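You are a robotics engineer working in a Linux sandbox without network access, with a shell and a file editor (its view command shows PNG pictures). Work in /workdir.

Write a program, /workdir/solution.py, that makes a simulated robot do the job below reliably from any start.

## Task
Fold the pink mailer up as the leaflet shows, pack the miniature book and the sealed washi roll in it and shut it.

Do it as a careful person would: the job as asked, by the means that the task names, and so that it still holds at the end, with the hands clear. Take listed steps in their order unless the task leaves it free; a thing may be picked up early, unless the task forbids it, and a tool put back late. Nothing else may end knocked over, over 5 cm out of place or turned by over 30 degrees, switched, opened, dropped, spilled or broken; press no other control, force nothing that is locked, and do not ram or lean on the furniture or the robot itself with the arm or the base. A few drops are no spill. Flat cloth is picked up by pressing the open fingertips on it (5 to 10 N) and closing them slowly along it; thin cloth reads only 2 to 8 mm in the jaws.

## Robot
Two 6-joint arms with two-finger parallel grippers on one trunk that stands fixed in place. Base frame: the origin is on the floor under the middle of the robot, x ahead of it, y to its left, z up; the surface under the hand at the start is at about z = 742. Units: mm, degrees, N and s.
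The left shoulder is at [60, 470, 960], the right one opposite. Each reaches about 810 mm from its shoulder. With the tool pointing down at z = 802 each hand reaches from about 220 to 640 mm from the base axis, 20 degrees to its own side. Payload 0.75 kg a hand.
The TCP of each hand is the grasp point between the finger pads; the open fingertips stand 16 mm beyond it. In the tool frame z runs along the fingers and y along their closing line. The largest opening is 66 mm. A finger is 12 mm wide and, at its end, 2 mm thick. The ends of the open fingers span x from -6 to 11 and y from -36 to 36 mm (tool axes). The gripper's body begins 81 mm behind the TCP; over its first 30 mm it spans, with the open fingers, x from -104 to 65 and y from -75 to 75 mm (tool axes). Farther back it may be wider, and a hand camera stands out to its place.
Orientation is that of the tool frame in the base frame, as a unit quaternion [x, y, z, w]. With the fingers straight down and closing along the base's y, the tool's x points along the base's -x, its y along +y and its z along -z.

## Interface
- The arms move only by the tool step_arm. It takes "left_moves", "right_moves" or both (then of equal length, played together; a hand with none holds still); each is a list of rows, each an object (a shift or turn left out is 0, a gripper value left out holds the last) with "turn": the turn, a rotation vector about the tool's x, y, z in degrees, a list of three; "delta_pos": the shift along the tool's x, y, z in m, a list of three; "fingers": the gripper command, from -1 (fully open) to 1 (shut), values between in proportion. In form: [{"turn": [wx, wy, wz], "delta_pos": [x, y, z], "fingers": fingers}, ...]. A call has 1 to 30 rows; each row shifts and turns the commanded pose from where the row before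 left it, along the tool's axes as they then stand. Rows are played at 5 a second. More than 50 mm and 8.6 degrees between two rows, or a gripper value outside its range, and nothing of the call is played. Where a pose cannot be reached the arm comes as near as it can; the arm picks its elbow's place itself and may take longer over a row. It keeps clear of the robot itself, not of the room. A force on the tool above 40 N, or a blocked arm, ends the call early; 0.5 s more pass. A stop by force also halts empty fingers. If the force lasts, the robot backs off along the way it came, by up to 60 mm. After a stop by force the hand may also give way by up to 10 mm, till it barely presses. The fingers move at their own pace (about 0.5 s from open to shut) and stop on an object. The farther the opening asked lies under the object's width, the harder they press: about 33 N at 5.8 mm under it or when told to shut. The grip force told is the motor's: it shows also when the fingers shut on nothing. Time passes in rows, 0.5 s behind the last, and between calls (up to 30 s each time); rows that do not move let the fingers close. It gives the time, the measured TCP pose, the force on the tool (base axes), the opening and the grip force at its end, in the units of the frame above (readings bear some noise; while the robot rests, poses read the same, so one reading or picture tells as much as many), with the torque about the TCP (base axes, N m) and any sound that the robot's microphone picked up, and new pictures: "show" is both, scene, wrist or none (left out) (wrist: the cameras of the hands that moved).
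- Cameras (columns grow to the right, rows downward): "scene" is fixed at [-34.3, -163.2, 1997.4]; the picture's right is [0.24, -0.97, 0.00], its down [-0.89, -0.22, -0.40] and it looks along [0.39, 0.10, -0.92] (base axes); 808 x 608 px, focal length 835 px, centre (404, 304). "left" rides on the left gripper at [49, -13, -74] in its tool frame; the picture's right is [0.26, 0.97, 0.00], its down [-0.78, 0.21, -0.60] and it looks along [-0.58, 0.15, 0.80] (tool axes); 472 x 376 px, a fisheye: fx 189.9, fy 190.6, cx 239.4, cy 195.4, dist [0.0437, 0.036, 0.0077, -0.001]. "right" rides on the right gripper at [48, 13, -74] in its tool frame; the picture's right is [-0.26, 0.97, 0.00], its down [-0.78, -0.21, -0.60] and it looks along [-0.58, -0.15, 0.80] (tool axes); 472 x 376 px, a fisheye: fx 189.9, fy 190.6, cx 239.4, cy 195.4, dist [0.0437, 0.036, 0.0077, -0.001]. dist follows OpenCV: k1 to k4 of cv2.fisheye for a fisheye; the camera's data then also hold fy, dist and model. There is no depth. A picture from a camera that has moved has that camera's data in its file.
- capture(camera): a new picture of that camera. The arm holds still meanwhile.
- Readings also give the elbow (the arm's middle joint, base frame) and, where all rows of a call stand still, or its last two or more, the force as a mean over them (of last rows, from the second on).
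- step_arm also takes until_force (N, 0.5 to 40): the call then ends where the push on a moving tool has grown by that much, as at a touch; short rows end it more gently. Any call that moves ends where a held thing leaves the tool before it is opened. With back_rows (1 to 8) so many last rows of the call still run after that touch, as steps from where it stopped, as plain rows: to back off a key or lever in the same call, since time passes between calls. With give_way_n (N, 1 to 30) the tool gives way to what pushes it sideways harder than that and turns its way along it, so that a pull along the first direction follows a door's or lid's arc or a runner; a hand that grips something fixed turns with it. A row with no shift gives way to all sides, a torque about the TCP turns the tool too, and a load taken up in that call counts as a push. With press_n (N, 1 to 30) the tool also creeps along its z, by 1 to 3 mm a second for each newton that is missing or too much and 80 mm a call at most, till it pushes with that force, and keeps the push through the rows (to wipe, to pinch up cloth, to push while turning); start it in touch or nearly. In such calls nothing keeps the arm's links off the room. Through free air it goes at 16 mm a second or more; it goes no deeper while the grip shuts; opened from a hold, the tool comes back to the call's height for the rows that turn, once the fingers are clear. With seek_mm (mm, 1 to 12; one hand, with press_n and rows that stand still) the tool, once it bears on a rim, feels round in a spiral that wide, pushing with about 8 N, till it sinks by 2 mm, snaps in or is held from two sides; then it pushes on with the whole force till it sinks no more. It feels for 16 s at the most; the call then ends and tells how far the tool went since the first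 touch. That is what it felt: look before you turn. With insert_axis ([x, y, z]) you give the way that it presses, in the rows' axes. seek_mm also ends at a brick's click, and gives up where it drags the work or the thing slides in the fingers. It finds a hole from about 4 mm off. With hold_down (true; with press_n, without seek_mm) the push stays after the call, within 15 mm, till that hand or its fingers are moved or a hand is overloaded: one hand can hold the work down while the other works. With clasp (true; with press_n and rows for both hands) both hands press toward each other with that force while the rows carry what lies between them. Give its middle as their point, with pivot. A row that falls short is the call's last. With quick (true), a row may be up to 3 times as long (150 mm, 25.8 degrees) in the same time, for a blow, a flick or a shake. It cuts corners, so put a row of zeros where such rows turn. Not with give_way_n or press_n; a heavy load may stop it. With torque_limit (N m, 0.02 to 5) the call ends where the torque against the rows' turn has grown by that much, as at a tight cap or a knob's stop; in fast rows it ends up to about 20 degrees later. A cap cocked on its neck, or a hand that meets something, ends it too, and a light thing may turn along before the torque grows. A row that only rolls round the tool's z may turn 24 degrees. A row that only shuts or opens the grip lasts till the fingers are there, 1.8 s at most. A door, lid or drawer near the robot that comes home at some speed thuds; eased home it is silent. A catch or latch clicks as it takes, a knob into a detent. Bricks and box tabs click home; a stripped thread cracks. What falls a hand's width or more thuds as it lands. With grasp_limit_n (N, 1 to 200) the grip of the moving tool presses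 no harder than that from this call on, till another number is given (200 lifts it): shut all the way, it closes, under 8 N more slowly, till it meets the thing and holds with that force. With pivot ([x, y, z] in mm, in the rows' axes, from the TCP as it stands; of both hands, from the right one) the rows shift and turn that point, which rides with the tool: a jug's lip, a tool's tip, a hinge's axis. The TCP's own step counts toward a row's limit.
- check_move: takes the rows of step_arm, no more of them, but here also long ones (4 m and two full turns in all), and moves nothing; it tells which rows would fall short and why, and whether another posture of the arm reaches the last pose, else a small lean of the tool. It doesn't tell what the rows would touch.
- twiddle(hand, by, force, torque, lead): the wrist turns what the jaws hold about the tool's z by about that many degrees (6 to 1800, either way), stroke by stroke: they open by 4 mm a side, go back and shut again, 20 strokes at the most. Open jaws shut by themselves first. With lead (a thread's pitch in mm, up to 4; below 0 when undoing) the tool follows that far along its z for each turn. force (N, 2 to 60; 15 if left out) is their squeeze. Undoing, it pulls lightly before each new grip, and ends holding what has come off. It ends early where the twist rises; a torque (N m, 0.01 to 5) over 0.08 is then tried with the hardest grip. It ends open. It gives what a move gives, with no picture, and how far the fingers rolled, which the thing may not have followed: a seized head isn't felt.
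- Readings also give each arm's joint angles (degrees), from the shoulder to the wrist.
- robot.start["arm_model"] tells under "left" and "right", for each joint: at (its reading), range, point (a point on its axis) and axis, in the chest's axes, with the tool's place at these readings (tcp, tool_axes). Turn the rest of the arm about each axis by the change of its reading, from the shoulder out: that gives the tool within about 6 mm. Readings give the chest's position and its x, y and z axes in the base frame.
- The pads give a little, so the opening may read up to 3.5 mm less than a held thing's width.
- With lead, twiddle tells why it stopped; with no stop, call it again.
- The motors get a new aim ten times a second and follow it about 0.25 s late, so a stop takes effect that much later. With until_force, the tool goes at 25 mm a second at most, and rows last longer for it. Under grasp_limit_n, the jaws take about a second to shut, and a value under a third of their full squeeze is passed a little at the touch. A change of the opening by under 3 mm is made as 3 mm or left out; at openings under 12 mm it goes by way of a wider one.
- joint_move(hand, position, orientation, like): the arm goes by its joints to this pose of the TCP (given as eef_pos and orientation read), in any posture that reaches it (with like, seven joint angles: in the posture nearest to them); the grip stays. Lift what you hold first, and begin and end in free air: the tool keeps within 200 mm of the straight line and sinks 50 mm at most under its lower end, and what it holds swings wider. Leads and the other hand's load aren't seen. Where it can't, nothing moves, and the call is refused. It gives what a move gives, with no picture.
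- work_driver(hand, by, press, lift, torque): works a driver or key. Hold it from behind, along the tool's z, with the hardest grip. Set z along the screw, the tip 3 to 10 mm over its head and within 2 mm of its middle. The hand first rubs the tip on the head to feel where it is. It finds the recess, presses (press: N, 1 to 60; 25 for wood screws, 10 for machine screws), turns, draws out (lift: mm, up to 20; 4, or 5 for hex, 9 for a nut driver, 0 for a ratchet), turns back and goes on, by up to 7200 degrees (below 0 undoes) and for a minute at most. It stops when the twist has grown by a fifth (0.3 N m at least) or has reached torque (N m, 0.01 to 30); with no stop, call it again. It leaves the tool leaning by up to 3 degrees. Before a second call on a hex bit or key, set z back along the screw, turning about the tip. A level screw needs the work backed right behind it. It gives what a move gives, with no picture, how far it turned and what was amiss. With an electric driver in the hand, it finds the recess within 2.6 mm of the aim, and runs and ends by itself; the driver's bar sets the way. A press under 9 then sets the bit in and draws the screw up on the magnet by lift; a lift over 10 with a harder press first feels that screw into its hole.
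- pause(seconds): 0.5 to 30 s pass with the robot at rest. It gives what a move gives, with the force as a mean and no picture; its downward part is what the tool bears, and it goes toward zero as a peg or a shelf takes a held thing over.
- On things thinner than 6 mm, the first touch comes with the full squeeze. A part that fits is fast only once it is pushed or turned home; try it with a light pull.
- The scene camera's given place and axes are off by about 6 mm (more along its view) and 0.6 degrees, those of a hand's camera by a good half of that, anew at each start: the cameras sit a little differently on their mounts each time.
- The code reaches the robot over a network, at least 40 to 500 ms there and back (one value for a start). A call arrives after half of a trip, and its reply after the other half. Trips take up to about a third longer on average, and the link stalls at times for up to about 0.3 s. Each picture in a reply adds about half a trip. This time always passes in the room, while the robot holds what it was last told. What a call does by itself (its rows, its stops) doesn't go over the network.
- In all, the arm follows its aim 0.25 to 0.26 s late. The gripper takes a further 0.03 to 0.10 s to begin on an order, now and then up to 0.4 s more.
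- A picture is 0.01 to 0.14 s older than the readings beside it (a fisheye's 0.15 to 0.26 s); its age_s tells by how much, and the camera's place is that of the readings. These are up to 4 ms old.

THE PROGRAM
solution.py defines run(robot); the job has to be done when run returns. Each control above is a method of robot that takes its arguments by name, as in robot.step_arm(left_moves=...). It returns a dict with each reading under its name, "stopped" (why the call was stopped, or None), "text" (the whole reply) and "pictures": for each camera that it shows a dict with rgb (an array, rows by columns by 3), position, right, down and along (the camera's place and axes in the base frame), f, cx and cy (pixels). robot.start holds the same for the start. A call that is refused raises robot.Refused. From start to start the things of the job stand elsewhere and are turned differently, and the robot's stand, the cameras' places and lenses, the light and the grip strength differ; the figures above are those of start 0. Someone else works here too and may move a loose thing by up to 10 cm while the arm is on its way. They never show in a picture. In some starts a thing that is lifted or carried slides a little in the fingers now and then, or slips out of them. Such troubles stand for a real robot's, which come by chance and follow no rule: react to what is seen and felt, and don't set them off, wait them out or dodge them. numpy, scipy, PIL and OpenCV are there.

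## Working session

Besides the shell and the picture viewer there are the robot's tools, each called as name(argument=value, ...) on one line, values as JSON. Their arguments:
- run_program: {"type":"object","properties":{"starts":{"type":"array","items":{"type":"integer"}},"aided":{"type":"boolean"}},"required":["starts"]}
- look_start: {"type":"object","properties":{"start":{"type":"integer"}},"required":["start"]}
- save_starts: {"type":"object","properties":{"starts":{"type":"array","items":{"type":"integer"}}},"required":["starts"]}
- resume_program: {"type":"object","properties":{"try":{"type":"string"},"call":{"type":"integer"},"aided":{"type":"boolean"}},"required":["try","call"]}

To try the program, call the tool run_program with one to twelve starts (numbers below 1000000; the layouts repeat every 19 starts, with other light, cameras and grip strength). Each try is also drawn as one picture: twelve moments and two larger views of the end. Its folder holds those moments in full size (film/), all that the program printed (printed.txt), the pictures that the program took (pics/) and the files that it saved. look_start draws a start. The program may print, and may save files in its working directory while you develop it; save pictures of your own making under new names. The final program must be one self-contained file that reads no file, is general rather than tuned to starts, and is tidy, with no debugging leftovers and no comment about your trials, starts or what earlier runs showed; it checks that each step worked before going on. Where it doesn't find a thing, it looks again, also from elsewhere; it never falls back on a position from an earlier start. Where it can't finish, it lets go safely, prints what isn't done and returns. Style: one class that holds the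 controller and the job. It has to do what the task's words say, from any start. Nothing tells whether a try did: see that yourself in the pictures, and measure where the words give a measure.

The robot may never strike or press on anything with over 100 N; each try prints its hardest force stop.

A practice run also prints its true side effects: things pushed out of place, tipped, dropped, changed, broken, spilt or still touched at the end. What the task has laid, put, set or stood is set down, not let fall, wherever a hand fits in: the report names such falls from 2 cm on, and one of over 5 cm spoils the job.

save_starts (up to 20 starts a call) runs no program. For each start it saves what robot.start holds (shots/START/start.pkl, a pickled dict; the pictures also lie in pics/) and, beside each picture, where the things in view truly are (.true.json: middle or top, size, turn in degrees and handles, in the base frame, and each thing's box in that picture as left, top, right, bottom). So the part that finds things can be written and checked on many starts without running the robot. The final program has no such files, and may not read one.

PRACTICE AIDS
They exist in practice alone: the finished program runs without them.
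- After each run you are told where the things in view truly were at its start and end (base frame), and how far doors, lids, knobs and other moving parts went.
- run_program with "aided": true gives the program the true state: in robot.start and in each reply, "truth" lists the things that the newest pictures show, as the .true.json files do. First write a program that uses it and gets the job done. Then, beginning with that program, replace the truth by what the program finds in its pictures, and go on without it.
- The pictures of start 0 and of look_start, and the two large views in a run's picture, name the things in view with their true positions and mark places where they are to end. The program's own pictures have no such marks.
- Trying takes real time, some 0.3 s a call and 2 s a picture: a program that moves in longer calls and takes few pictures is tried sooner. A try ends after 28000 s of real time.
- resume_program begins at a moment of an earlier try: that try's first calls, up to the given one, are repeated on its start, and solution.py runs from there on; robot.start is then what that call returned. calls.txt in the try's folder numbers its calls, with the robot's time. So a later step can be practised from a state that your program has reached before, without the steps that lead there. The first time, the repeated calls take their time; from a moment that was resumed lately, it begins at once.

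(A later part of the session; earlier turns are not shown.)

```bash
cd /workdir && ls && cat dev/core.py
```

```text
dev
dry.py
marks
pics
runs
shots
solution.py
start0
tmp
import numpy as np, cv2
from scipy.spatial.transform import Rotation

HANDS = ('left', 'right')
SIDE = {'left': 1, 'right': -1}
JOINTS = [0, 1, 3, 4, 5, 6]
TABLE = 742.0
CARD = 2.6
OPEN = 66.0
TIP = np.array([2.5, 0.0, 16.0])
UP = np.array([0.0, 0.0, 1.0])
STIFFNESS = np.array([1.25, 4.7, 4.3, 1.1, 2.1, 1.0])


def unit(v):
    v = np.asarray(v, float)
    return v / np.linalg.norm(v)


def turn(vector):
    """Rotation matrix of a rotation vector in degrees."""
    return cv2.Rodrigues(np.radians(np.asarray(vector, float)))[0]


def angles_of(matrix):
    """Rotation vector of a rotation matrix, in degrees."""
    return Rotation.from_matrix(matrix).as_rotvec(degrees=True)


def frame(axes=np.eye(3), origin=(0, 0, 0)):
    pose = np.eye(4)
    pose[:3, :3], pose[:3, 3] = axes, origin
    return pose


def inverse(pose):
    return frame(pose[:3, :3].T, -pose[:3, :3].T @ pose[:3, 3])


def carry(pose, points):
    return np.asarray(points, float) @ pose[:3, :3].T + pose[:3, 3]


def nudge(pose, by):
    """The pose shifted by by[:3] and turned about its own origin by by[3:]."""
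    return frame(turn(by[3:6]) @ pose[:3, :3], pose[:3, 3] + by[:3])


def gap(pose, origin):
    """The six numbers that nudge origin onto pose."""
    return np.r_[pose[:3, 3] - origin[:3, 3], angles_of(pose[:3, :3] @ origin[:3, :3].T)]


def aim(point, along, camera_side, at=TIP):
    """Tool pose with the tool's point `at` on `point` and the fingers pointing `along`."""
    z = unit(along)
    x = unit(np.asarray(camera_side, float) - z * np.dot(camera_side, z))
    axes = np.array([x, np.cross(z, x), z]).T
    return frame(axes, np.asarray(point, float) - axes @ at)


def sample(image, pixels):
    flat = pixels.reshape(-1, 1, 2).astype(np.float32)
    parts = [cv2.remap(image, flat[i:i + 30000], None, cv2.INTER_LINEAR) for i in range(0, len(flat), 30000)]
    return np.concatenate(parts).reshape(pixels.shape[:-1] + image.shape[2:]) if parts else np.zeros(pixels.shape[:-1] + image.shape[2:])


def lens(picture, points):
    """Pixels of points given in the camera's own axes."""
    focal = np.array([picture['f'], picture.get('fy', picture['f'])])
    centre = np.array([picture['cx'], picture['cy']]) - 0.5
    if picture.get('model') != 'fisheye':
        return points[..., :2] / np.maximum(points[..., 2:], 1) * focal + centre
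    radius = np.hypot(points[..., 0], points[..., 1]) + 1e-9
    angle = np.arctan2(radius, points[..., 2])
    bent = angle * np.polyval(np.r_[np.array(picture['dist'])[::-1], 1], np.minimum(angle ** 2, 2.5))
    return points[..., :2] * (bent / radius)[..., None] * focal + centre


def mirrored(half):
    return half + [(u, -v) for u, v in half[::-1]]


# name: (parent, a point of the crease, the way from the crease to the free edge, outline), all on the flat blank
PANELS = {
    'base': (None, None, None, mirrored([(-54, 88), (54, 88)])),
    'front': ('base', (-54, 0), (-1, 0), mirrored([(-102.5, 1), (-104, 5.5), (-107.5, 8.8), (-112.5, 10), (-112.5, 85), (-54, 85)])),
    'back': ('base', (54, 0), (1, 0), mirrored([(54, 85), (113, 85)])),
    'lid': ('back', (113, 0), (1, 0), mirrored([(113, 77), (217.6, 77)])),
    'tuck': ('lid', (217.6, 0), (1, 0), mirrored([(217.6, 73), (251, 73), (261, 70.5), (269, 63), (271.5, 53)]))}
for _hand, _s in SIDE.items():
    _ear = [(56, 85), (56, 132), (59, 135), (96, 135), (110, 110), (111, 85)]
    for _name, _parent, _outline in (
            ('front ear', 'front', [(-u, v) for u, v in _ear]), ('back ear', 'back', _ear),
            ('wing', 'lid', [(114, 77), (117, 88), (124, 100), (134, 111), (161, 127), (195, 127), (212, 77)]),
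            ('outer', 'base', [(-53, 88), (-53, 147.2), (53, 147.2), (53, 88)]),
            ('top', _hand + ' outer', [(-50, 147.2), (-50, 154.1), (50, 154.1), (50, 147.2)]),
            ('inner', _hand + ' top', [(-50, 154.1), (-47, 211), (47, 211), (50, 154.1)])):
        PANELS[_hand + ' ' + _name] = (_parent, (0, _s * _outline[0][1]), (0, _s), [(u, _s * v) for u, v in _outline])
SLOT = {'scene': 3, 'left': 9, 'right': 21, **{name: 32 + k for k, name in enumerate(PANELS) if k}}


def along_edges(polygon, step=5.0, trim=2.0):
    """Points along an outline and the outward normals there."""
    polygon = np.array(polygon, float)
    following = np.roll(polygon, -1, 0)
    sense = np.sign((polygon[:, 0] * following[:, 1] - polygon[:, 1] * following[:, 0]).sum())
    points, normals = [], []
    for a, b in zip(polygon, following):
        length = np.linalg.norm(b - a)
        if length > 2 * trim + 1:
            count = max(1, int((length - 2 * trim) / step))
            for t in trim + (np.arange(count) + 0.5) * (length - 2 * trim) / count:
                points.append(np.r_[a + (b - a) * t / length, CARD / 2])
                normals.append(np.cross(np.r_[(b - a) / length, 0], UP) * sense)
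    return np.array(points), np.array(normals)


def spin(point, vector):
    """The motion that turns about a point by a rotation vector in degrees."""
    return frame(origin=point) @ frame(turn(vector)) @ frame(origin=-np.asarray(point, float))


def spot(pose, opening=0.0, push=(0, 0, 0)):
    """A waypoint: the tool's pose, the opening of the jaws and the force with which the tool bears."""
    return pose, float(opening), np.array(push, float)


class Core:
    def __init__(self, robot):
        self.robot = robot
        self.now = robot.start
        self.chain = {}
        chest = np.round(robot.start['chest position'])
        for hand in HANDS:
            model = robot.start['arm_model'][hand]
            self.chain[hand] = dict(
                zero=np.array(model['at'])[JOINTS], limits=np.array(model['range'])[JOINTS],
                points=np.array(model['point'])[JOINTS] + chest,
                axes=np.array([unit(a) for a in np.array(model['axis'])[JOINTS]]),
                tool=frame(Rotation.from_matrix(np.array(model['tool_axes']).T).as_matrix(), np.array(model['tcp']) + chest))
        self.state = np.zeros(49)
        self.spread = np.diag(np.r_[40, 40, 5, [6] * 3, [0.6] * 3, ([0.6, 0.4, 0.6, 2, 2, 2] + [2.5] * 3 + [0.35] * 3) * 2, [0.2] * 16] ** 2)
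        self.command, self.goal, self.plan, self.drift = {}, {}, {}, {}
        self.lag = {h: np.r_[np.zeros(6), 0.9, 0.3, 0.2, 0.65, 0.37, 0.2, 0.15, 0.2] for h in HANDS}
        self.lag_spread = {h: np.diag(np.r_[[0.1] * 6, 0.5, 0.3, 0.07, 0.15, 0.1, 0.07, 0.07, 0.07] ** 2) for h in HANDS}
        self.opening = {h: OPEN for h in HANDS}
        self.push, self.strain = {h: np.zeros(3) for h in HANDS}, {h: np.zeros(6) for h in HANDS}

    # ---- kinematics
    def forward(self, hand, joints):
        """Tool pose, its Jacobian (mm and degrees per degree) and the joints' places."""
        chain = self.chain[hand]
        pose, axes, points = np.eye(4), [], []
        for axis, point, angle in zip(chain['axes'], chain['points'], joints - chain['zero']):
            axes.append(pose[:3, :3] @ axis)
            points.append(carry(pose, point))
            spin = turn(axis * angle)
            pose = pose @ frame(spin, point - spin @ point)
        pose = pose @ chain['tool']
        axes, points = np.array(axes), np.array(points)
        return pose, np.vstack([np.radians(np.cross(axes, pose[:3, 3] - points)).T, axes.T]), points

    def solve(self, hand, target, joints):
        """Joint angles near the given ones that bring the tool to the target, and what is missing."""
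        weight = np.array([1, 1, 1, 3, 3, 3.0])
        limits = self.chain[hand]['limits']
        for _ in range(50):
            pose, jacobian, _ = self.forward(hand, joints)
            miss = gap(target, pose) * weight
            if np.abs(miss).max() < 0.02:
                break
            jacobian = jacobian * weight[:, None]
            step = np.linalg.solve(jacobian.T @ jacobian + 0.01 * np.eye(6), jacobian.T @ miss)
            joints = np.clip(joints + step / max(1, np.abs(step).max() / 20), limits[:, 0], limits[:, 1])
        return joints, np.abs(miss).max()

    def offsets(self, hand, state=None):
        return (self.state if state is None else state)[SLOT[hand]:SLOT[hand] + 6]

    def read_joints(self, hand, reply=None):
        return np.array((reply or self.now)[hand + '_joint angles'])[JOINTS]

    def read_pose(self, hand, reply=None):
        reply = reply or self.now
        return frame(Rotation.from_quat(reply[hand + '_orientation']).as_matrix(), reply[hand + '_eef_pos'])

    def true_pose(self, hand, state=None, reply=None):
        joints = self.read_joints(hand, reply)
        fix = self.forward(hand, joints + self.offsets(hand, state))[0] @ inverse(self.forward(hand, joints)[0])
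        return fix @ self.read_pose(hand, reply)

    def box(self, state=None):
        state = self.state if state is None else state
        return frame(turn([0, 0, state[2]]), [state[0], state[1], TABLE])

    def tip(self, hand, at=TIP):
        return carry(inverse(self.box()) @ self.true_pose(hand), at)

    # ---- motion
    def lag_terms(self, hand, joints, drift):
        pose, jacobian, points = self.forward(hand, joints)
        load = [np.linalg.norm((points[4] + points[2] - 2 * points[1])[:2]) / 720, np.linalg.norm((points[4] - points[2])[:2]) / 320]
        terms = np.hstack([np.eye(6), np.eye(6)[:, 1:3] * load, -np.diag(drift)])
        return pose, jacobian, terms

    def anchor(self, hand, target):
        """Go by the joints to a pose in free air; this also fixes the commanded pose."""
        like = [SIDE[hand] * 0 + 30, 10, 0, 95, 0, 75, 30]
        before = self.read_joints(hand)
        self.now = self.robot.joint_move(hand=hand, position=target[:3, 3].tolist(), like=like,
                                         orientation=Rotation.from_matrix(target[:3, :3]).as_quat().tolist())
        self.command[hand] = target
        self.plan[hand] = self.read_joints(hand)
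        self.drift[hand] = np.clip((self.plan[hand] - before) / 2, -1, 1)
        self.goal[hand] = self.true_pose(hand)

    def row(self, hand, goal, opening, push):
        """One row of step_arm: the goal, plus what the soft joints lose to the push, to sag and to friction."""
        joints, miss = self.solve(hand, goal, self.plan[hand] + self.offsets(hand))
        if miss > 2:
            raise RuntimeError(f'OUT OF REACH {hand} {goal[:3, 3].round()} {miss:.1f} {joints.round()}')
        joints = joints - self.offsets(hand)
        jacobian = self.forward(hand, joints)[1]
        strain = np.degrees(jacobian[:3]).T @ push / 1000 / STIFFNESS
        self.drift[hand] = np.clip(self.drift[hand] + (joints + strain - self.plan[hand] - self.strain[hand]) / 0.1, -1, 1)
        self.plan[hand], self.goal[hand], self.strain[hand] = joints, goal, strain
        self.push[hand], self.opening[hand] = push, opening
        pose, jacobian, terms = self.lag_terms(hand, joints, self.drift[hand])
        command = nudge(pose, jacobian @ (strain - terms @ self.lag[hand]))
        step = inverse(self.command[hand]) @ command
        self.command[hand] = command
        self.audit()
        return {'delta_pos': (step[:3, 3] / 1000).tolist(), 'turn': angles_of(step[:3, :3]).tolist(), 'fingers': self.fingers(hand)}

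    def fingers(self, hand):
        return float(np.clip(1 - 2 * self.opening[hand] / OPEN, -1, 1))

    def move(self, speed=25.0, rest=0, free=False, show='none', squeeze=None, **ways):
        """Lead the hands through their waypoints (in the box's frame), speed in mm a row."""
        box = self.box()
        ways = {h: way if isinstance(way, list) else [way] for h, way in ways.items()}
        rows = {h: [] for h in ways}
        for leg in range(max(map(len, ways.values()))):
            legs, count = {}, 1
            for hand, way in ways.items():
                pose, opening, push = way[min(leg, len(way) - 1)]
                tip = self.goal[hand] @ frame(origin=TIP)
                span = gap(box @ pose @ frame(origin=TIP), tip)
                push = box[:3, :3] @ push - self.push[hand]
                legs[hand] = tip, span, self.opening[hand], opening - self.opening[hand], self.push[hand], push
                count = max(count, np.linalg.norm(span[:3]) / speed, np.linalg.norm(span[3:]) / min(6.0, 1.5 + speed / 4), np.linalg.norm(push) / 5)
            count = int(np.ceil(count - 1e-6))
            for share in np.arange(1, count + 1) / count:
                for hand, (tip, span, opening, wider, push, harder) in legs.items():
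                    rows[hand].append(self.row(hand, nudge(tip, span * share) @ frame(origin=-TIP), opening + wider * share, push + harder * share))
        for hand in ways:
            rows[hand] += [{'fingers': self.fingers(hand)}] * rest
        total = len(next(iter(rows.values())))
        for first in range(0, total, 30):
            last = first + 30 >= total
            self.now = self.robot.step_arm(show=show if last else 'none', **({'grasp_limit_n': squeeze} if squeeze else {}),
                                           **{h + '_moves': r[first:first + 30] for h, r in rows.items()})
            trouble = self.now['stopped'] or [v for k, v in self.now.items() if 'out of reach' in k]
            if trouble:
                print('STOPPED', trouble)
                raise RuntimeError(trouble)
        if free:
            for hand in ways:
                self.learn_lag(hand)

    def audit(self):
        pass

    def press(self, hand, pose, opening, force):
        """Come down to a pose in touch with the table or the card, and bear on it with about that force."""
        above = lambda z: spot(frame(origin=UP * z) @ pose, opening)
        self.move(**{hand: above(20)})
        self.move(speed=5, free=True, rest=1, **{hand: above(7)})
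        self.move(speed=3, rest=1, **{hand: [above(0), spot(pose, opening, -UP * force)]})

    def learn_lag(self, hand):
        _, jacobian, terms = self.lag_terms(hand, self.plan[hand], self.drift[hand])
        sees = jacobian @ terms
        miss = gap(self.read_pose(hand), self.command[hand]) - sees @ self.lag[hand]
        spread = self.lag_spread[hand] + np.diag(np.r_[[0.03] * 6, np.zeros(8)] ** 2)
        noise = jacobian @ jacobian.T * 0.15 ** 2 + np.diag([0.3] * 3 + [0.1] * 3) ** 2
        gain = spread @ sees.T @ np.linalg.inv(sees @ spread @ sees.T + noise)
        self.lag[hand] = self.lag[hand] + gain @ miss
        self.lag_spread[hand] = spread - gain @ sees @ spread

    # ---- vision
    def view(self, name, reply=None):
        picture = dict((reply or self.robot.capture(camera=name))['pictures'][name])
        rgb = picture['rgb'].astype(np.float32)
        light = rgb.mean(2)
        red = cv2.GaussianBlur((rgb[..., 0] - rgb[..., 1]) / (3 * light + 30), (0, 0), 1.5)
        light = cv2.GaussianBlur(light, (0, 0), 1.0)
        axes = Rotation.from_matrix(np.array([picture[k] for k in ('right', 'down', 'along')]).T).as_matrix()
        picture.update(name=name, reply=self.now, given=frame(axes, picture['position']), contrast=rgb[..., 0] - rgb[..., 1],
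                       pink=((red > 0.05) & (light > 70)).astype(np.float32),
                       mat=((red < -0.06) & (light > 25)).astype(np.float32))
        return picture

    def camera(self, view, state=None):
        state = self.state if state is None else state
        name, slot = view['name'], SLOT[view['name']]
        if name == 'scene':
            return nudge(view['given'], state[slot:slot + 6])
        mount = nudge(inverse(self.read_pose(name, view['reply'])) @ view['given'], state[slot + 6:slot + 12])
        return self.true_pose(name, state, view['reply']) @ mount

    def project(self, view, points, state=None):
        return lens(view, carry(inverse(self.camera(view, state)), points))

    def panels(self, state=None):
        """The motion that takes each panel from the flat blank to where it is, in the box's frame."""
        state = self.state if state is None else state
        poses = {}
        for name, (parent, crease, out, _) in PANELS.items():
            poses[name] = poses[parent] @ spin([*crease, CARD / 2], np.array([out[1], -out[0], 0]) * state[SLOT[name]]) if parent else np.eye(4)
        return poses

    def find_blank(self, view):
        cell = 4.0
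        xs, ys = np.arange(-50, 900, cell), np.arange(-650, 650, cell)
        pixels = self.project(view, np.stack(np.broadcast_arrays(xs[:, None], ys[None], TABLE), -1))
        chart = sample(view['pink'], pixels) - sample(view['mat'], pixels)
        best = (-1e9,)
        for yaw in range(-60, 61, 2):
            shape = np.zeros((161, 161), np.uint8)
            for *_, outline in PANELS.values():
                corners = np.array(outline) @ turn([0, 0, yaw])[:2, :2].T / cell + 80
                cv2.fillPoly(shape, [np.round(corners[:, ::-1] * 16).astype(np.int32)], 1, shift=4)
            mask = 2.0 * shape - cv2.dilate(shape, np.ones((9, 9), np.uint8))
            score = cv2.matchTemplate(chart, mask.astype(np.float32), cv2.TM_CCORR) / np.abs(mask).sum()
            i, j = np.unravel_index(score.argmax(), score.shape)
            best = max(best, (score[i, j], xs[i + 80], ys[j + 80], yaw))
        return best

    def fit_blank(self, view, windows):
        edges = [along_edges(panel[3]) for panel in PANELS.values()]
        owner = np.concatenate([[k] * len(e[0]) for k, e in enumerate(edges)])
        middle, outward = (np.vstack(part) for part in zip(*edges))

        def place(points, which, state):
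            poses = np.array(list(self.panels(state).values()))[which]
            return self.project(view, carry(self.box(state), np.einsum('nij,nj->ni', poses[:, :3, :3], points) + poses[:, :3, 3]), state)

        prior, state, known = self.state, self.state.copy(), np.linalg.inv(self.spread)
        for window in windows:
            pixels = place(middle, owner, state)
            tangent = place(middle + np.cross(UP, outward) * 0.5, owner, state) - pixels
            normal = tangent[:, ::-1] * [1, -1] / (np.linalg.norm(tangent, axis=1, keepdims=True) + 1e-9)
            normal *= np.sign(((place(middle + outward * 0.5, owner, state) - pixels) * normal).sum(1))[:, None]
            points = middle + UP * CARD / 2 * np.sign(((place(middle + UP, owner, state) - pixels) * normal).sum(1))[:, None]
            cover = np.zeros(view['pink'].shape, np.float32)
            for k in range(len(edges)):
                cv2.fillPoly(cover, [np.round(pixels[owner == k] * 16).astype(np.int32)], 1, shift=4)
            pixels = place(points, owner, state)
            clear = sample(cover, pixels[:, None] + normal[:, None] * np.array([[2], [4], [6]])).max(1) < 0.5
            steps = np.arange(-window - 3, window + 3.1, 0.5)
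            line = pixels[:, None] + normal[:, None] * steps[:, None]
            contrast, pink, mat = (sample(view[k], line) for k in ('contrast', 'pink', 'mat'))
            steps = steps[6:-6]
            strength = (contrast[:, 4:-8] - contrast[:, 8:-4]) * (pink[:, :-12] > 0.5) * (mat[:, 12:] > 0.5) * (1 - 0.3 * np.abs(steps) / window)
            index = np.clip(strength.argmax(1), 1, len(steps) - 2)
            a, b, c = (strength[np.arange(len(index)), index + k] for k in (-1, 0, 1))
            shift = steps[index] + 0.5 * np.clip((a - c) / (2 * (a - 2 * b + c) - 1e-9), -0.5, 0.5)
            seen = (b > 15) & clear
            found = (pixels + normal * shift[:, None])[seen]
            miss = lambda s: ((place(points[seen], owner[seen], s) - found) * normal[seen]).sum(1)
            error = miss(state)
            slope = np.array([(miss(state + d) - error) / 0.01 for d in np.eye(len(state)) * 0.01]).T
            step = np.zeros(len(state))
            for _ in range(3):
                weight = 1 / (1 + ((error + slope @ step) / (window / 4)) ** 2) / 1.5 ** 2
                info = known + slope.T @ (slope * weight[:, None])
                step = -np.linalg.solve(info, slope.T @ (weight * error) + known @ (state - prior))
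            state = state + step
        self.state, self.spread = state, np.linalg.inv(info)
        return int(seen.sum()), round(float(np.median(np.abs(error + slope @ step))), 2)

    def doubt(self, shift=0.0, yaw=0.0, **creases):
        """Allow for a slip of the box, and set creases to (angle, how far off it may be)."""
        self.spread[:3, :3] += np.diag([shift, shift, yaw]) ** 2
        for name, (angle, spread) in creases.items():
            k = SLOT[name]
            self.spread[k], self.spread[:, k] = 0, 0
            self.state[k], self.spread[k, k] = angle, spread ** 2

    def calibrate(self):
        for hand in HANDS:
            self.anchor(hand, aim([330, 420 * SIDE[hand], 960], -UP, [-1, 0, 0]))
        scene = self.view('scene')
        score, *self.state[:3] = self.find_blank(scene)
        print('blank', round(float(score), 2), self.state[:3], self.fit_blank(scene, (6, 3, 2)))
        stations = [((60, 150, 170), (0.1, -0.3), (0, -1)), ((130, 130, 100), (0, 0), (0.3, -1)), ((60, 130, 90), (0.1, -0.7), (0.1, -1)),
                    ((-30, 120, 90), (0.6, -0.2), (-1, 0.3)), ((20, 140, 100), (-0.2, -0.1), (-1, -0.7)), ((90, 120, 130), (0.3, -0.4), (-1, -0.2))]
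        report = []
        for k, (place, lean, side) in enumerate(stations):
            ways = {}
            for hand in HANDS:
                m = np.array([1, SIDE[hand], 1])
                back = self.box()[:3, :3].T
                ways[hand] = spot(aim(m * place, back @ (m * [*lean, -1]), back @ (m * [*side, 0])), OPEN)
            self.move(rest=2, free=True, show='wrist', **ways)
            for hand in HANDS:
                miss = gap(self.true_pose(hand), self.goal[hand])[:3].round(1)
                report.append(self.fit_blank(self.view(hand, self.now), (24, 12, 6, 3, 2) if k < 2 else (8, 4, 2)))
        print(report)
```

```bash
cd /workdir && cat dev/job.py dev/harness.py dry.py solution.py
```

```text
from core import *
sin=lambda a:np.sin(np.radians(a));cos=lambda a:np.cos(np.radians(a))
class Job(Core):
    def look(self, *names):
        for name in names:
            r = self.fit_blank(self.view(name), (16, 8, 4, 2))
        print('   look', r, self.state[:3], {n: round(self.state[k]) for n, k in SLOT.items() if k > 32 and abs(self.state[k]) > 2})

    def slide(self, hand, grip, place):
        """Drag the blank to a place (x, y, yaw) with both open fingertips."""
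        self.press(hand, grip, OPEN, 10)
        target = inverse(self.box()) @ self.box(place) @ grip
        self.move(speed=8, rest=1, **{hand: spot(target, OPEN, -UP * 10)})
        self.move(speed=10, **{hand: [spot(frame(origin=UP * 5) @ target, OPEN), spot(frame(origin=UP * 90) @ target, OPEN)]})
        self.state[:3] = place
        self.doubt(6, 3)

    def straddle(self, root, out, lean, camera, tilt, opening):
        """Pose with one fingertip on root and the other toward out, raised by tilt; the hand leans along the crease."""
        axis = np.cross(out, UP)
        pose = aim([0, 0, 0], -UP * cos(lean) - axis * sin(lean), axis * camera)
        pose = frame(origin=np.array(out) * opening / 2) @ pose
        return frame(turn(axis * tilt), np.array(root) + UP * (0.5 + 3.5 * abs(sin(lean)) + 1.5 * sin(tilt))) @ pose
import pickle,os,glob,numpy as np
np.set_printoptions(precision=1,suppress=True,linewidth=200)
class Wrap:
    def __init__(s,r,n=0): s.r=r;s.start=r.start;s.Refused=r.Refused;s.n=n;s.truth={}
    def __getattr__(s,k):
        f=getattr(s.r,k)
        def g(**a):
            s.n+=1;o=f(**a)
            for t in o.get('truth',None) or []: s.truth[t['name']]=dict(t,n=s.n)
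            return o
        return g
def mark(j,name):
    r=j.robot;j.now=r.pause(seconds=.5)
    d={k:v for k,v in j.__dict__.items() if k not in('robot','now')}
    key=f"{j.now['clock']}_{j.now['left_eef_pos']}_{j.now['right_eef_pos']}".replace(' ','')
    os.makedirs('/workdir/marks',exist_ok=True)
    pickle.dump((name,r.n,d),open(f'/workdir/marks/{key}.pkl','wb'));print('MARK',name,'call',r.n)
def begin(cls,robot):
    s=robot.start
    if s['clock']==0: return cls(Wrap(robot)),None
    def dist(f):
        c,l,r=map(eval,os.path.basename(f)[:-4].split('_'))
        return abs(c-s['clock'])*3+np.linalg.norm(np.r_[l,r]-np.r_[s['left_eef_pos'],s['right_eef_pos']])
    f=min(glob.glob('/workdir/marks/*.pkl'),key=dist)
    name,n,d=pickle.load(open(f,'rb'));print('RESUME',name,round(dist(f),1))
    j=cls.__new__(cls);j.__dict__.update(d);j.robot=Wrap(robot,n);j.now=s
    return j,name
def truth(j,label='',cam='scene'):
    if cam: j.robot.capture(camera=cam)
    t={k:v for k,v in j.robot.truth.items() if v['n']>=j.robot.n-(0 if cam else 1)}
    ab=lambda n:n.replace('pink mailer ','').replace('left ','L').replace('right ','R').replace(' wall','').replace(' ','')
    m=t.get('pink mailer',{})
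    print(f'[{j.robot.n}]',label,m.get('centre'),m.get('yaw'),m.get('tilt'),' '.join(f"{ab(k)}={v['now']:.0f}" for k,v in sorted(t.items()) if 'now' in v and abs(v['now'])>.6))
def st(j,label=''):
    B=j.box()[:3,:3]
    print(f'  ({j.robot.n})',label,*[f"{h[0]} {j.tip(h)} F{B.T@j.now[h+'_ft_force']}" for h in('left','right')],[l for l in j.now['text'].split('\n') if 'sound' in l or 'heard' in l] or '')
LOG=[]
def log(j,tag=''):
    LOG.append(dict(tag=tag,now={k:v for k,v in j.now.items() if k not in('pictures','truth')},cmd=dict(j.command),goal=dict(j.goal),plan=dict(j.plan),drift=dict(j.drift),lag=dict(j.lag),state=j.state))
    pickle.dump((j.chain,LOG),open('log.pkl','wb'))
from core import *
from scipy.spatial import cKDTree
def _box(x,y,z,s=10):
    g=[np.linspace(a,b,max(2,int((b-a)/s)+1)) for a,b in(x,y,z)]
    P=np.stack(np.meshgrid(*g,indexing='ij'),-1);m=np.ones(P.shape[:3],bool);m[1:-1,1:-1,1:-1]=0
    return P[m]
BODY=np.vstack([_box((-35,33),(-75,75),(-105,-70)),_box((33,62),(-22,22),(-95,-72)),_box((-108,-35),(-23,23),(-150,-85)),_box((-35,35),(-35,35),(-230,-105))])
def fingers(op):
    P=[]
    for d in (0,3,7,12,18,25,32,39,46,56,66,76):
        w=min(2.7+.42*d,28);t=min(1.5+.52*d,28);c=2.5*max(0,1-d/80)
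        for x in np.linspace(-w,w,max(2,int(w/3)+1)):
            for y in (0,t/2,t):
                for sg in(1,-1): P.append((c+x,sg*(y+op/2),16-d))
    return np.array(P)
def cloud(X,op): return carry(X,np.vstack([BODY,fingers(op)]))
def clearance(j):
    c={h:cloud(j.goal[h],j.opening[h]) for h in HANDS}
    return cKDTree(c['left']).query(c['right'])[0].min(),[carry(j.goal[h],BODY)[:,2].min()-TABLE for h in HANDS]
class Fake:
    """kinematic stand-in for dry runs"""
    class Refused(Exception): pass
    def __init__(s,j): s.j=j;s.n=0;s.truth={};s.t=0;s.start=None
    def reply(s):
        j=s.j;o={'stopped':None,'text':'','clock':s.t,'pictures':{}}
        for h in HANDS:
            X=j.forward(h,j.plan[h])[0];z=min(carry(j.goal[h],TIP+[0,y*j.opening[h]/2,0])[2] for y in(-1,1))-TABLE
            o.update({h+'_eef_pos':X[:3,3].tolist(),h+'_orientation':Rotation.from_matrix(X[:3,:3]).as_quat().tolist(),h+'_joint angles':np.insert(j.plan[h],2,0).tolist(),h+'_ft_force':[0,0,max(0,2-z)*3],h+'_opening':j.opening[h],h+'_torque':[0,0,0],h+'_grip_force':0})
        return o
    def step_arm(s,**a):
        s.n+=1
        for h in HANDS:
            for r in a.get(h+'_moves',[]):
                if np.linalg.norm(r.get('delta_pos',[0]))>.05 or np.linalg.norm(r.get('turn',[0]))>8.6: print('ROW TOO LONG')
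        s.t+=.5+.2*max(len(a.get(h+'_moves',[])) for h in HANDS);return s.reply()
    def capture(s,**a): s.n+=1;return s.reply()
    def pause(s,**a): s.n+=1;return s.reply()
def audit(j):
    if len(j.goal)<2: return
    d,low=clearance(j);P=np.vstack([cloud(j.goal[h],j.opening[h]) for h in HANDS]);k=P[P[:,2]<860,0].min(initial=999)
    q=[j.solve(h,j.goal[h],j.plan[h]+j.offsets(h))[0] for h in HANDS]
    r=[np.linalg.norm((j.forward(h,a)[2][4]-j.chain[h]['points'][1])) for h,a in zip(HANDS,q)]
    v=np.r_[d,low,k,610-np.array(r),[abs(a[4]) for a in q],[175-abs(a[5]) for a in q]]
    A=j.robot.worst;A[j.robot.n]=np.minimum(A.get(j.robot.n,v),v)
def report(j):
    print('call hands lowL lowR xmin reachL reachR j5L j5R j6L j6R')
    for n,v in j.robot.worst.items():
        if (v<[10,12,12,180,15,15,12,12,8,8]).any(): print(n+1,v.round().astype(int))
def dry(cls,name):
    f=max((f for f in glob.glob('/workdir/marks/*.pkl') if pickle.load(open(f,'rb'))[0]==name),key=os.path.getmtime)
    j=cls.__new__(cls);_,n,d=pickle.load(open(f,'rb'));j.__dict__.update(d);j.robot=Fake(j);j.robot.n=n;j.robot.worst={};j.now=j.robot.reply();j.learn_lag=lambda h:None
    j.audit=lambda:audit(j);j.view=lambda *a:None;j.fit_blank=lambda *a:None
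    return j
import sys;sys.path.insert(0,'/workdir/dev')
import harness,solution
solution.mark=solution.st=solution.truth=solution.log=lambda *a,**k:None
J=[]
def b(cls,robot): J.append(harness.dry(cls,sys.argv[1]));return J[0],sys.argv[1]
solution.begin=b
try: solution.run(None)
except RuntimeError as e: print('call',J[0].robot.n+1,e)
harness.report(J[0]);print('dry',J[0].robot.n,'calls',round(J[0].robot.t),'s')
import sys; sys.path.insert(0,'/workdir/dev')
from job import *
from harness import *
def run(robot):
    j,at=begin(Job,robot)
    if not at:
        j.calibrate();mark(j,'cal')
    j.move(right=spot(aim([0,-250,150],-UP,[-1,0,0]),OPEN),left=spot(aim([0,40,80],-UP,[-1,0,0]),OPEN))
    j.slide('left',aim([0,40,CARD+.5],-UP,[-1,0,0]),np.array([350,10,0.]))
    j.look('left','right');truth(j,cam=None);mark(j,'slid')
```

```bash
cd /workdir && ls runs; ls runs/020_start10 runs/020_start10/film runs/020_start10/pics; cat runs/020_start10/printed.txt; cat shots/10/*/*scene*.true.json | head -c 6000; ls shots/10 shots/10/*
```

```text
002_start0
003_start6
004_start9
005_start10
006_start10
007_start10
008_start10
009_start10
010_start10
011_start10
012_start10
013_start10
014_start10
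015_start10
016_start10
017_start10
018_start10
019_start10
020_start10
runs/020_start10:
calls.txt
film
film.png
pics
printed.txt
solution.py

runs/020_start10/film:
00_0s.png
01_3s.png
02_3s.png
03_11s.png
04_19s.png
05_19s.png
06_26s.png
07_26s.png
08_32s.png
09_39s.png
10_39s.png
11_41s.png

runs/020_start10/pics:
000_left.json
000_left.png
000_right.json
000_right.png
000_scene.json
000_scene.png
003_scene.json
003_scene.png
004_left.json
004_left.png
004_right.json
004_right.png
005_left.json
005_left.png
005_right.json
005_right.png
007_left.json
007_left.png
007_right.json
007_right.png
008_left.json
008_left.png
008_right.json
008_right.png
010_left.json
010_left.png
010_right.json
010_right.png
011_left.json
011_left.png
011_right.json
011_right.png
022_left.json
022_left.png
023_right.json
023_right.png
blank 0.91 [310.  66.   0.] (245, 0.14)
[(136, 0.12), (118, 0.18), (76, 0.15), (75, 0.24), (136, 0.17), (122, 0.13), (148, 0.13), (146, 0.09), (74, 0.24), (77, 0.33), (128, 0.12), (127, 0.12)]
MARK cal call 10
   look (121, 0.2) [345.4  12.9   0. ] {}
[18]  [347.0, 17.0, 744.0] -89.0 0 
MARK slid call 19
{"time_s": 0.0, "things": [{"name": "pink mailer", "centre": [316.0, 61.0, 743.0], "size": [176.0, 108.0, 3.0], "yaw": -92.0, "tilt": 0, "foot_top_z": [742.0, 745.0], "box": [322, 320, 424, 389]}, {"name": "miniature book", "centre": [476.0, -193.0, 751.0], "size": [52.0, 70.0, 18.0], "yaw": 166.0, "tilt": 0, "foot_top_z": [742.0, 760.0], "box": [513, 262, 539, 294]}, {"name": "pink mailer inside", "top": [320.0, 61.0, 745.0], "size": [132.0, 81.0], "yaw": -92.0}, {"name": "sealed washi roll", "centre": [553.0, 236.0, 750.0], "size": [48.0, 48.0, 16.0], "yaw": -68.0, "tilt": 0, "foot_top_z": [742.0, 758.0], "box": [273, 207, 300, 235]}, {"name": "pink mailer left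 inner wall", "centre": [322.0, 244.0, 743.0], "handles": [[323.0, 265.0, 743.0]], "moves": "turns", "axis": [1.0, -0.03, 0.0], "pivot": [321.0, 215.0, 743.0], "now": 0.0, "shut_open": [90.0, 0.0], "box": [254, 318, 292, 375]}, {"name": "pink mailer left wall top", "centre": [321.0, 212.0, 743.0], "moves": "turns", "axis": [1.0, -0.03, 0.0], "pivot": [321.0, 208.0, 743.0], "now": 0.0, "shut_open": [90.0, 0.0], "box": [286, 319, 295, 376]}, {"name": "pink mailer left back ear", "centre": [402.0, 167.0, 743.0], "handles": [[398.0, 186.0, 743.0]], "moves": "turns", "axis": [1.0, -0.03, 0.0], "pivot": [403.0, 143.0, 743.0], "now": 0.0, "shut_open": [90.0, 0.0], "box": [303, 290, 333, 319]}, {"name": "pink mailer left outer wall", "centre": [320.0, 179.0, 743.0], "moves": "turns", "axis": [1.0, -0.03, 0.0], "pivot": [319.0, 149.0, 743.0], "now": -0.0, "shut_open": [90.0, 0.0], "box": [289, 317, 328, 380]}, {"name": "folded blue t-shirt", "centre": [369.0, 420.0, 773.0], "size": [189.0, 229.0, 21.0], "yaw": -89.0, "tilt": 0, "foot_top_z": [763.0, 784.0], "box": [122, 252, 227, 377]}, {"name": "pink mailer left lid wing", "centre": [485.0, 154.0, 743.0], "handles": [[497.0, 175.0, 743.0]], "moves": "turns", "axis": [1.0, -0.03, 0.0], "pivot": [482.0, 133.0, 743.0], "now": 0.0, "shut_open": [90.0, 0.0], "box": [313, 237, 342, 288]}, {"name": "pink mailer left front ear", "centre": [238.0, 172.0, 743.0], "handles": [[242.0, 191.0, 743.0]], "moves": "turns", "axis": [1.0, -0.03, 0.0], "pivot": [235.0, 149.0, 743.0], "now": -0.0, "shut_open": [90.0, 0.0], "box": [294, 380, 324, 412]}, {"name": "folded blue t-shirt", "centre": [379.0, 424.0, 752.0], "size": [189.0, 229.0, 21.0], "yaw": -91.0, "tilt": 0, "foot_top_z": [740.0, 764.0], "box": [130, 250, 183, 261]}, {"name": "pink mailer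 right wall top", "centre": [311.0, -90.0, 743.0], "moves": "turns", "axis": [-1.0, 0.03, 0.0], "pivot": [312.0, -86.0, 743.0], "now": 0.0, "shut_open": [90.0, 0.0], "box": [452, 349, 458, 390]}, {"name": "pink mailer right inner wall", "centre": [310.0, -122.0, 743.0], "handles": [[310.0, -143.0, 743.0]], "moves": "turns", "axis": [-1.0, 0.03, 0.0], "pivot": [311.0, -93.0, 743.0], "now": 0.0, "shut_open": [90.0, 0.0], "box": [455, 350, 489, 391]}, {"name": "pink mailer right outer wall", "centre": [312.0, -57.0, 743.0], "moves": "turns", "axis": [-1.0, 0.03, 0.0], "pivot": [313.0, -27.0, 743.0], "now": -0.0, "shut_open": [90.0, 0.0], "box": [419, 328, 454, 392]}, {"name": "pink mailer right back ear", "centre": [395.0, -50.0, 743.0], "handles": [[390.0, -68.0, 743.0]], "moves": "turns", "axis": [-1.0, 0.03, 0.0], "pivot": [398.0, -26.0, 743.0], "now": 0.0, "shut_open": [90.0, 0.0], "box": [422, 298, 442, 328]}]}shots/10/start.pkl

shots/10:
pics
start.pkl

shots/10/pics:
000_left.json
000_left.png
000_left.true.json
000_right.json
000_right.png
000_right.true.json
000_scene.json
000_scene.png
000_scene.true.json
```

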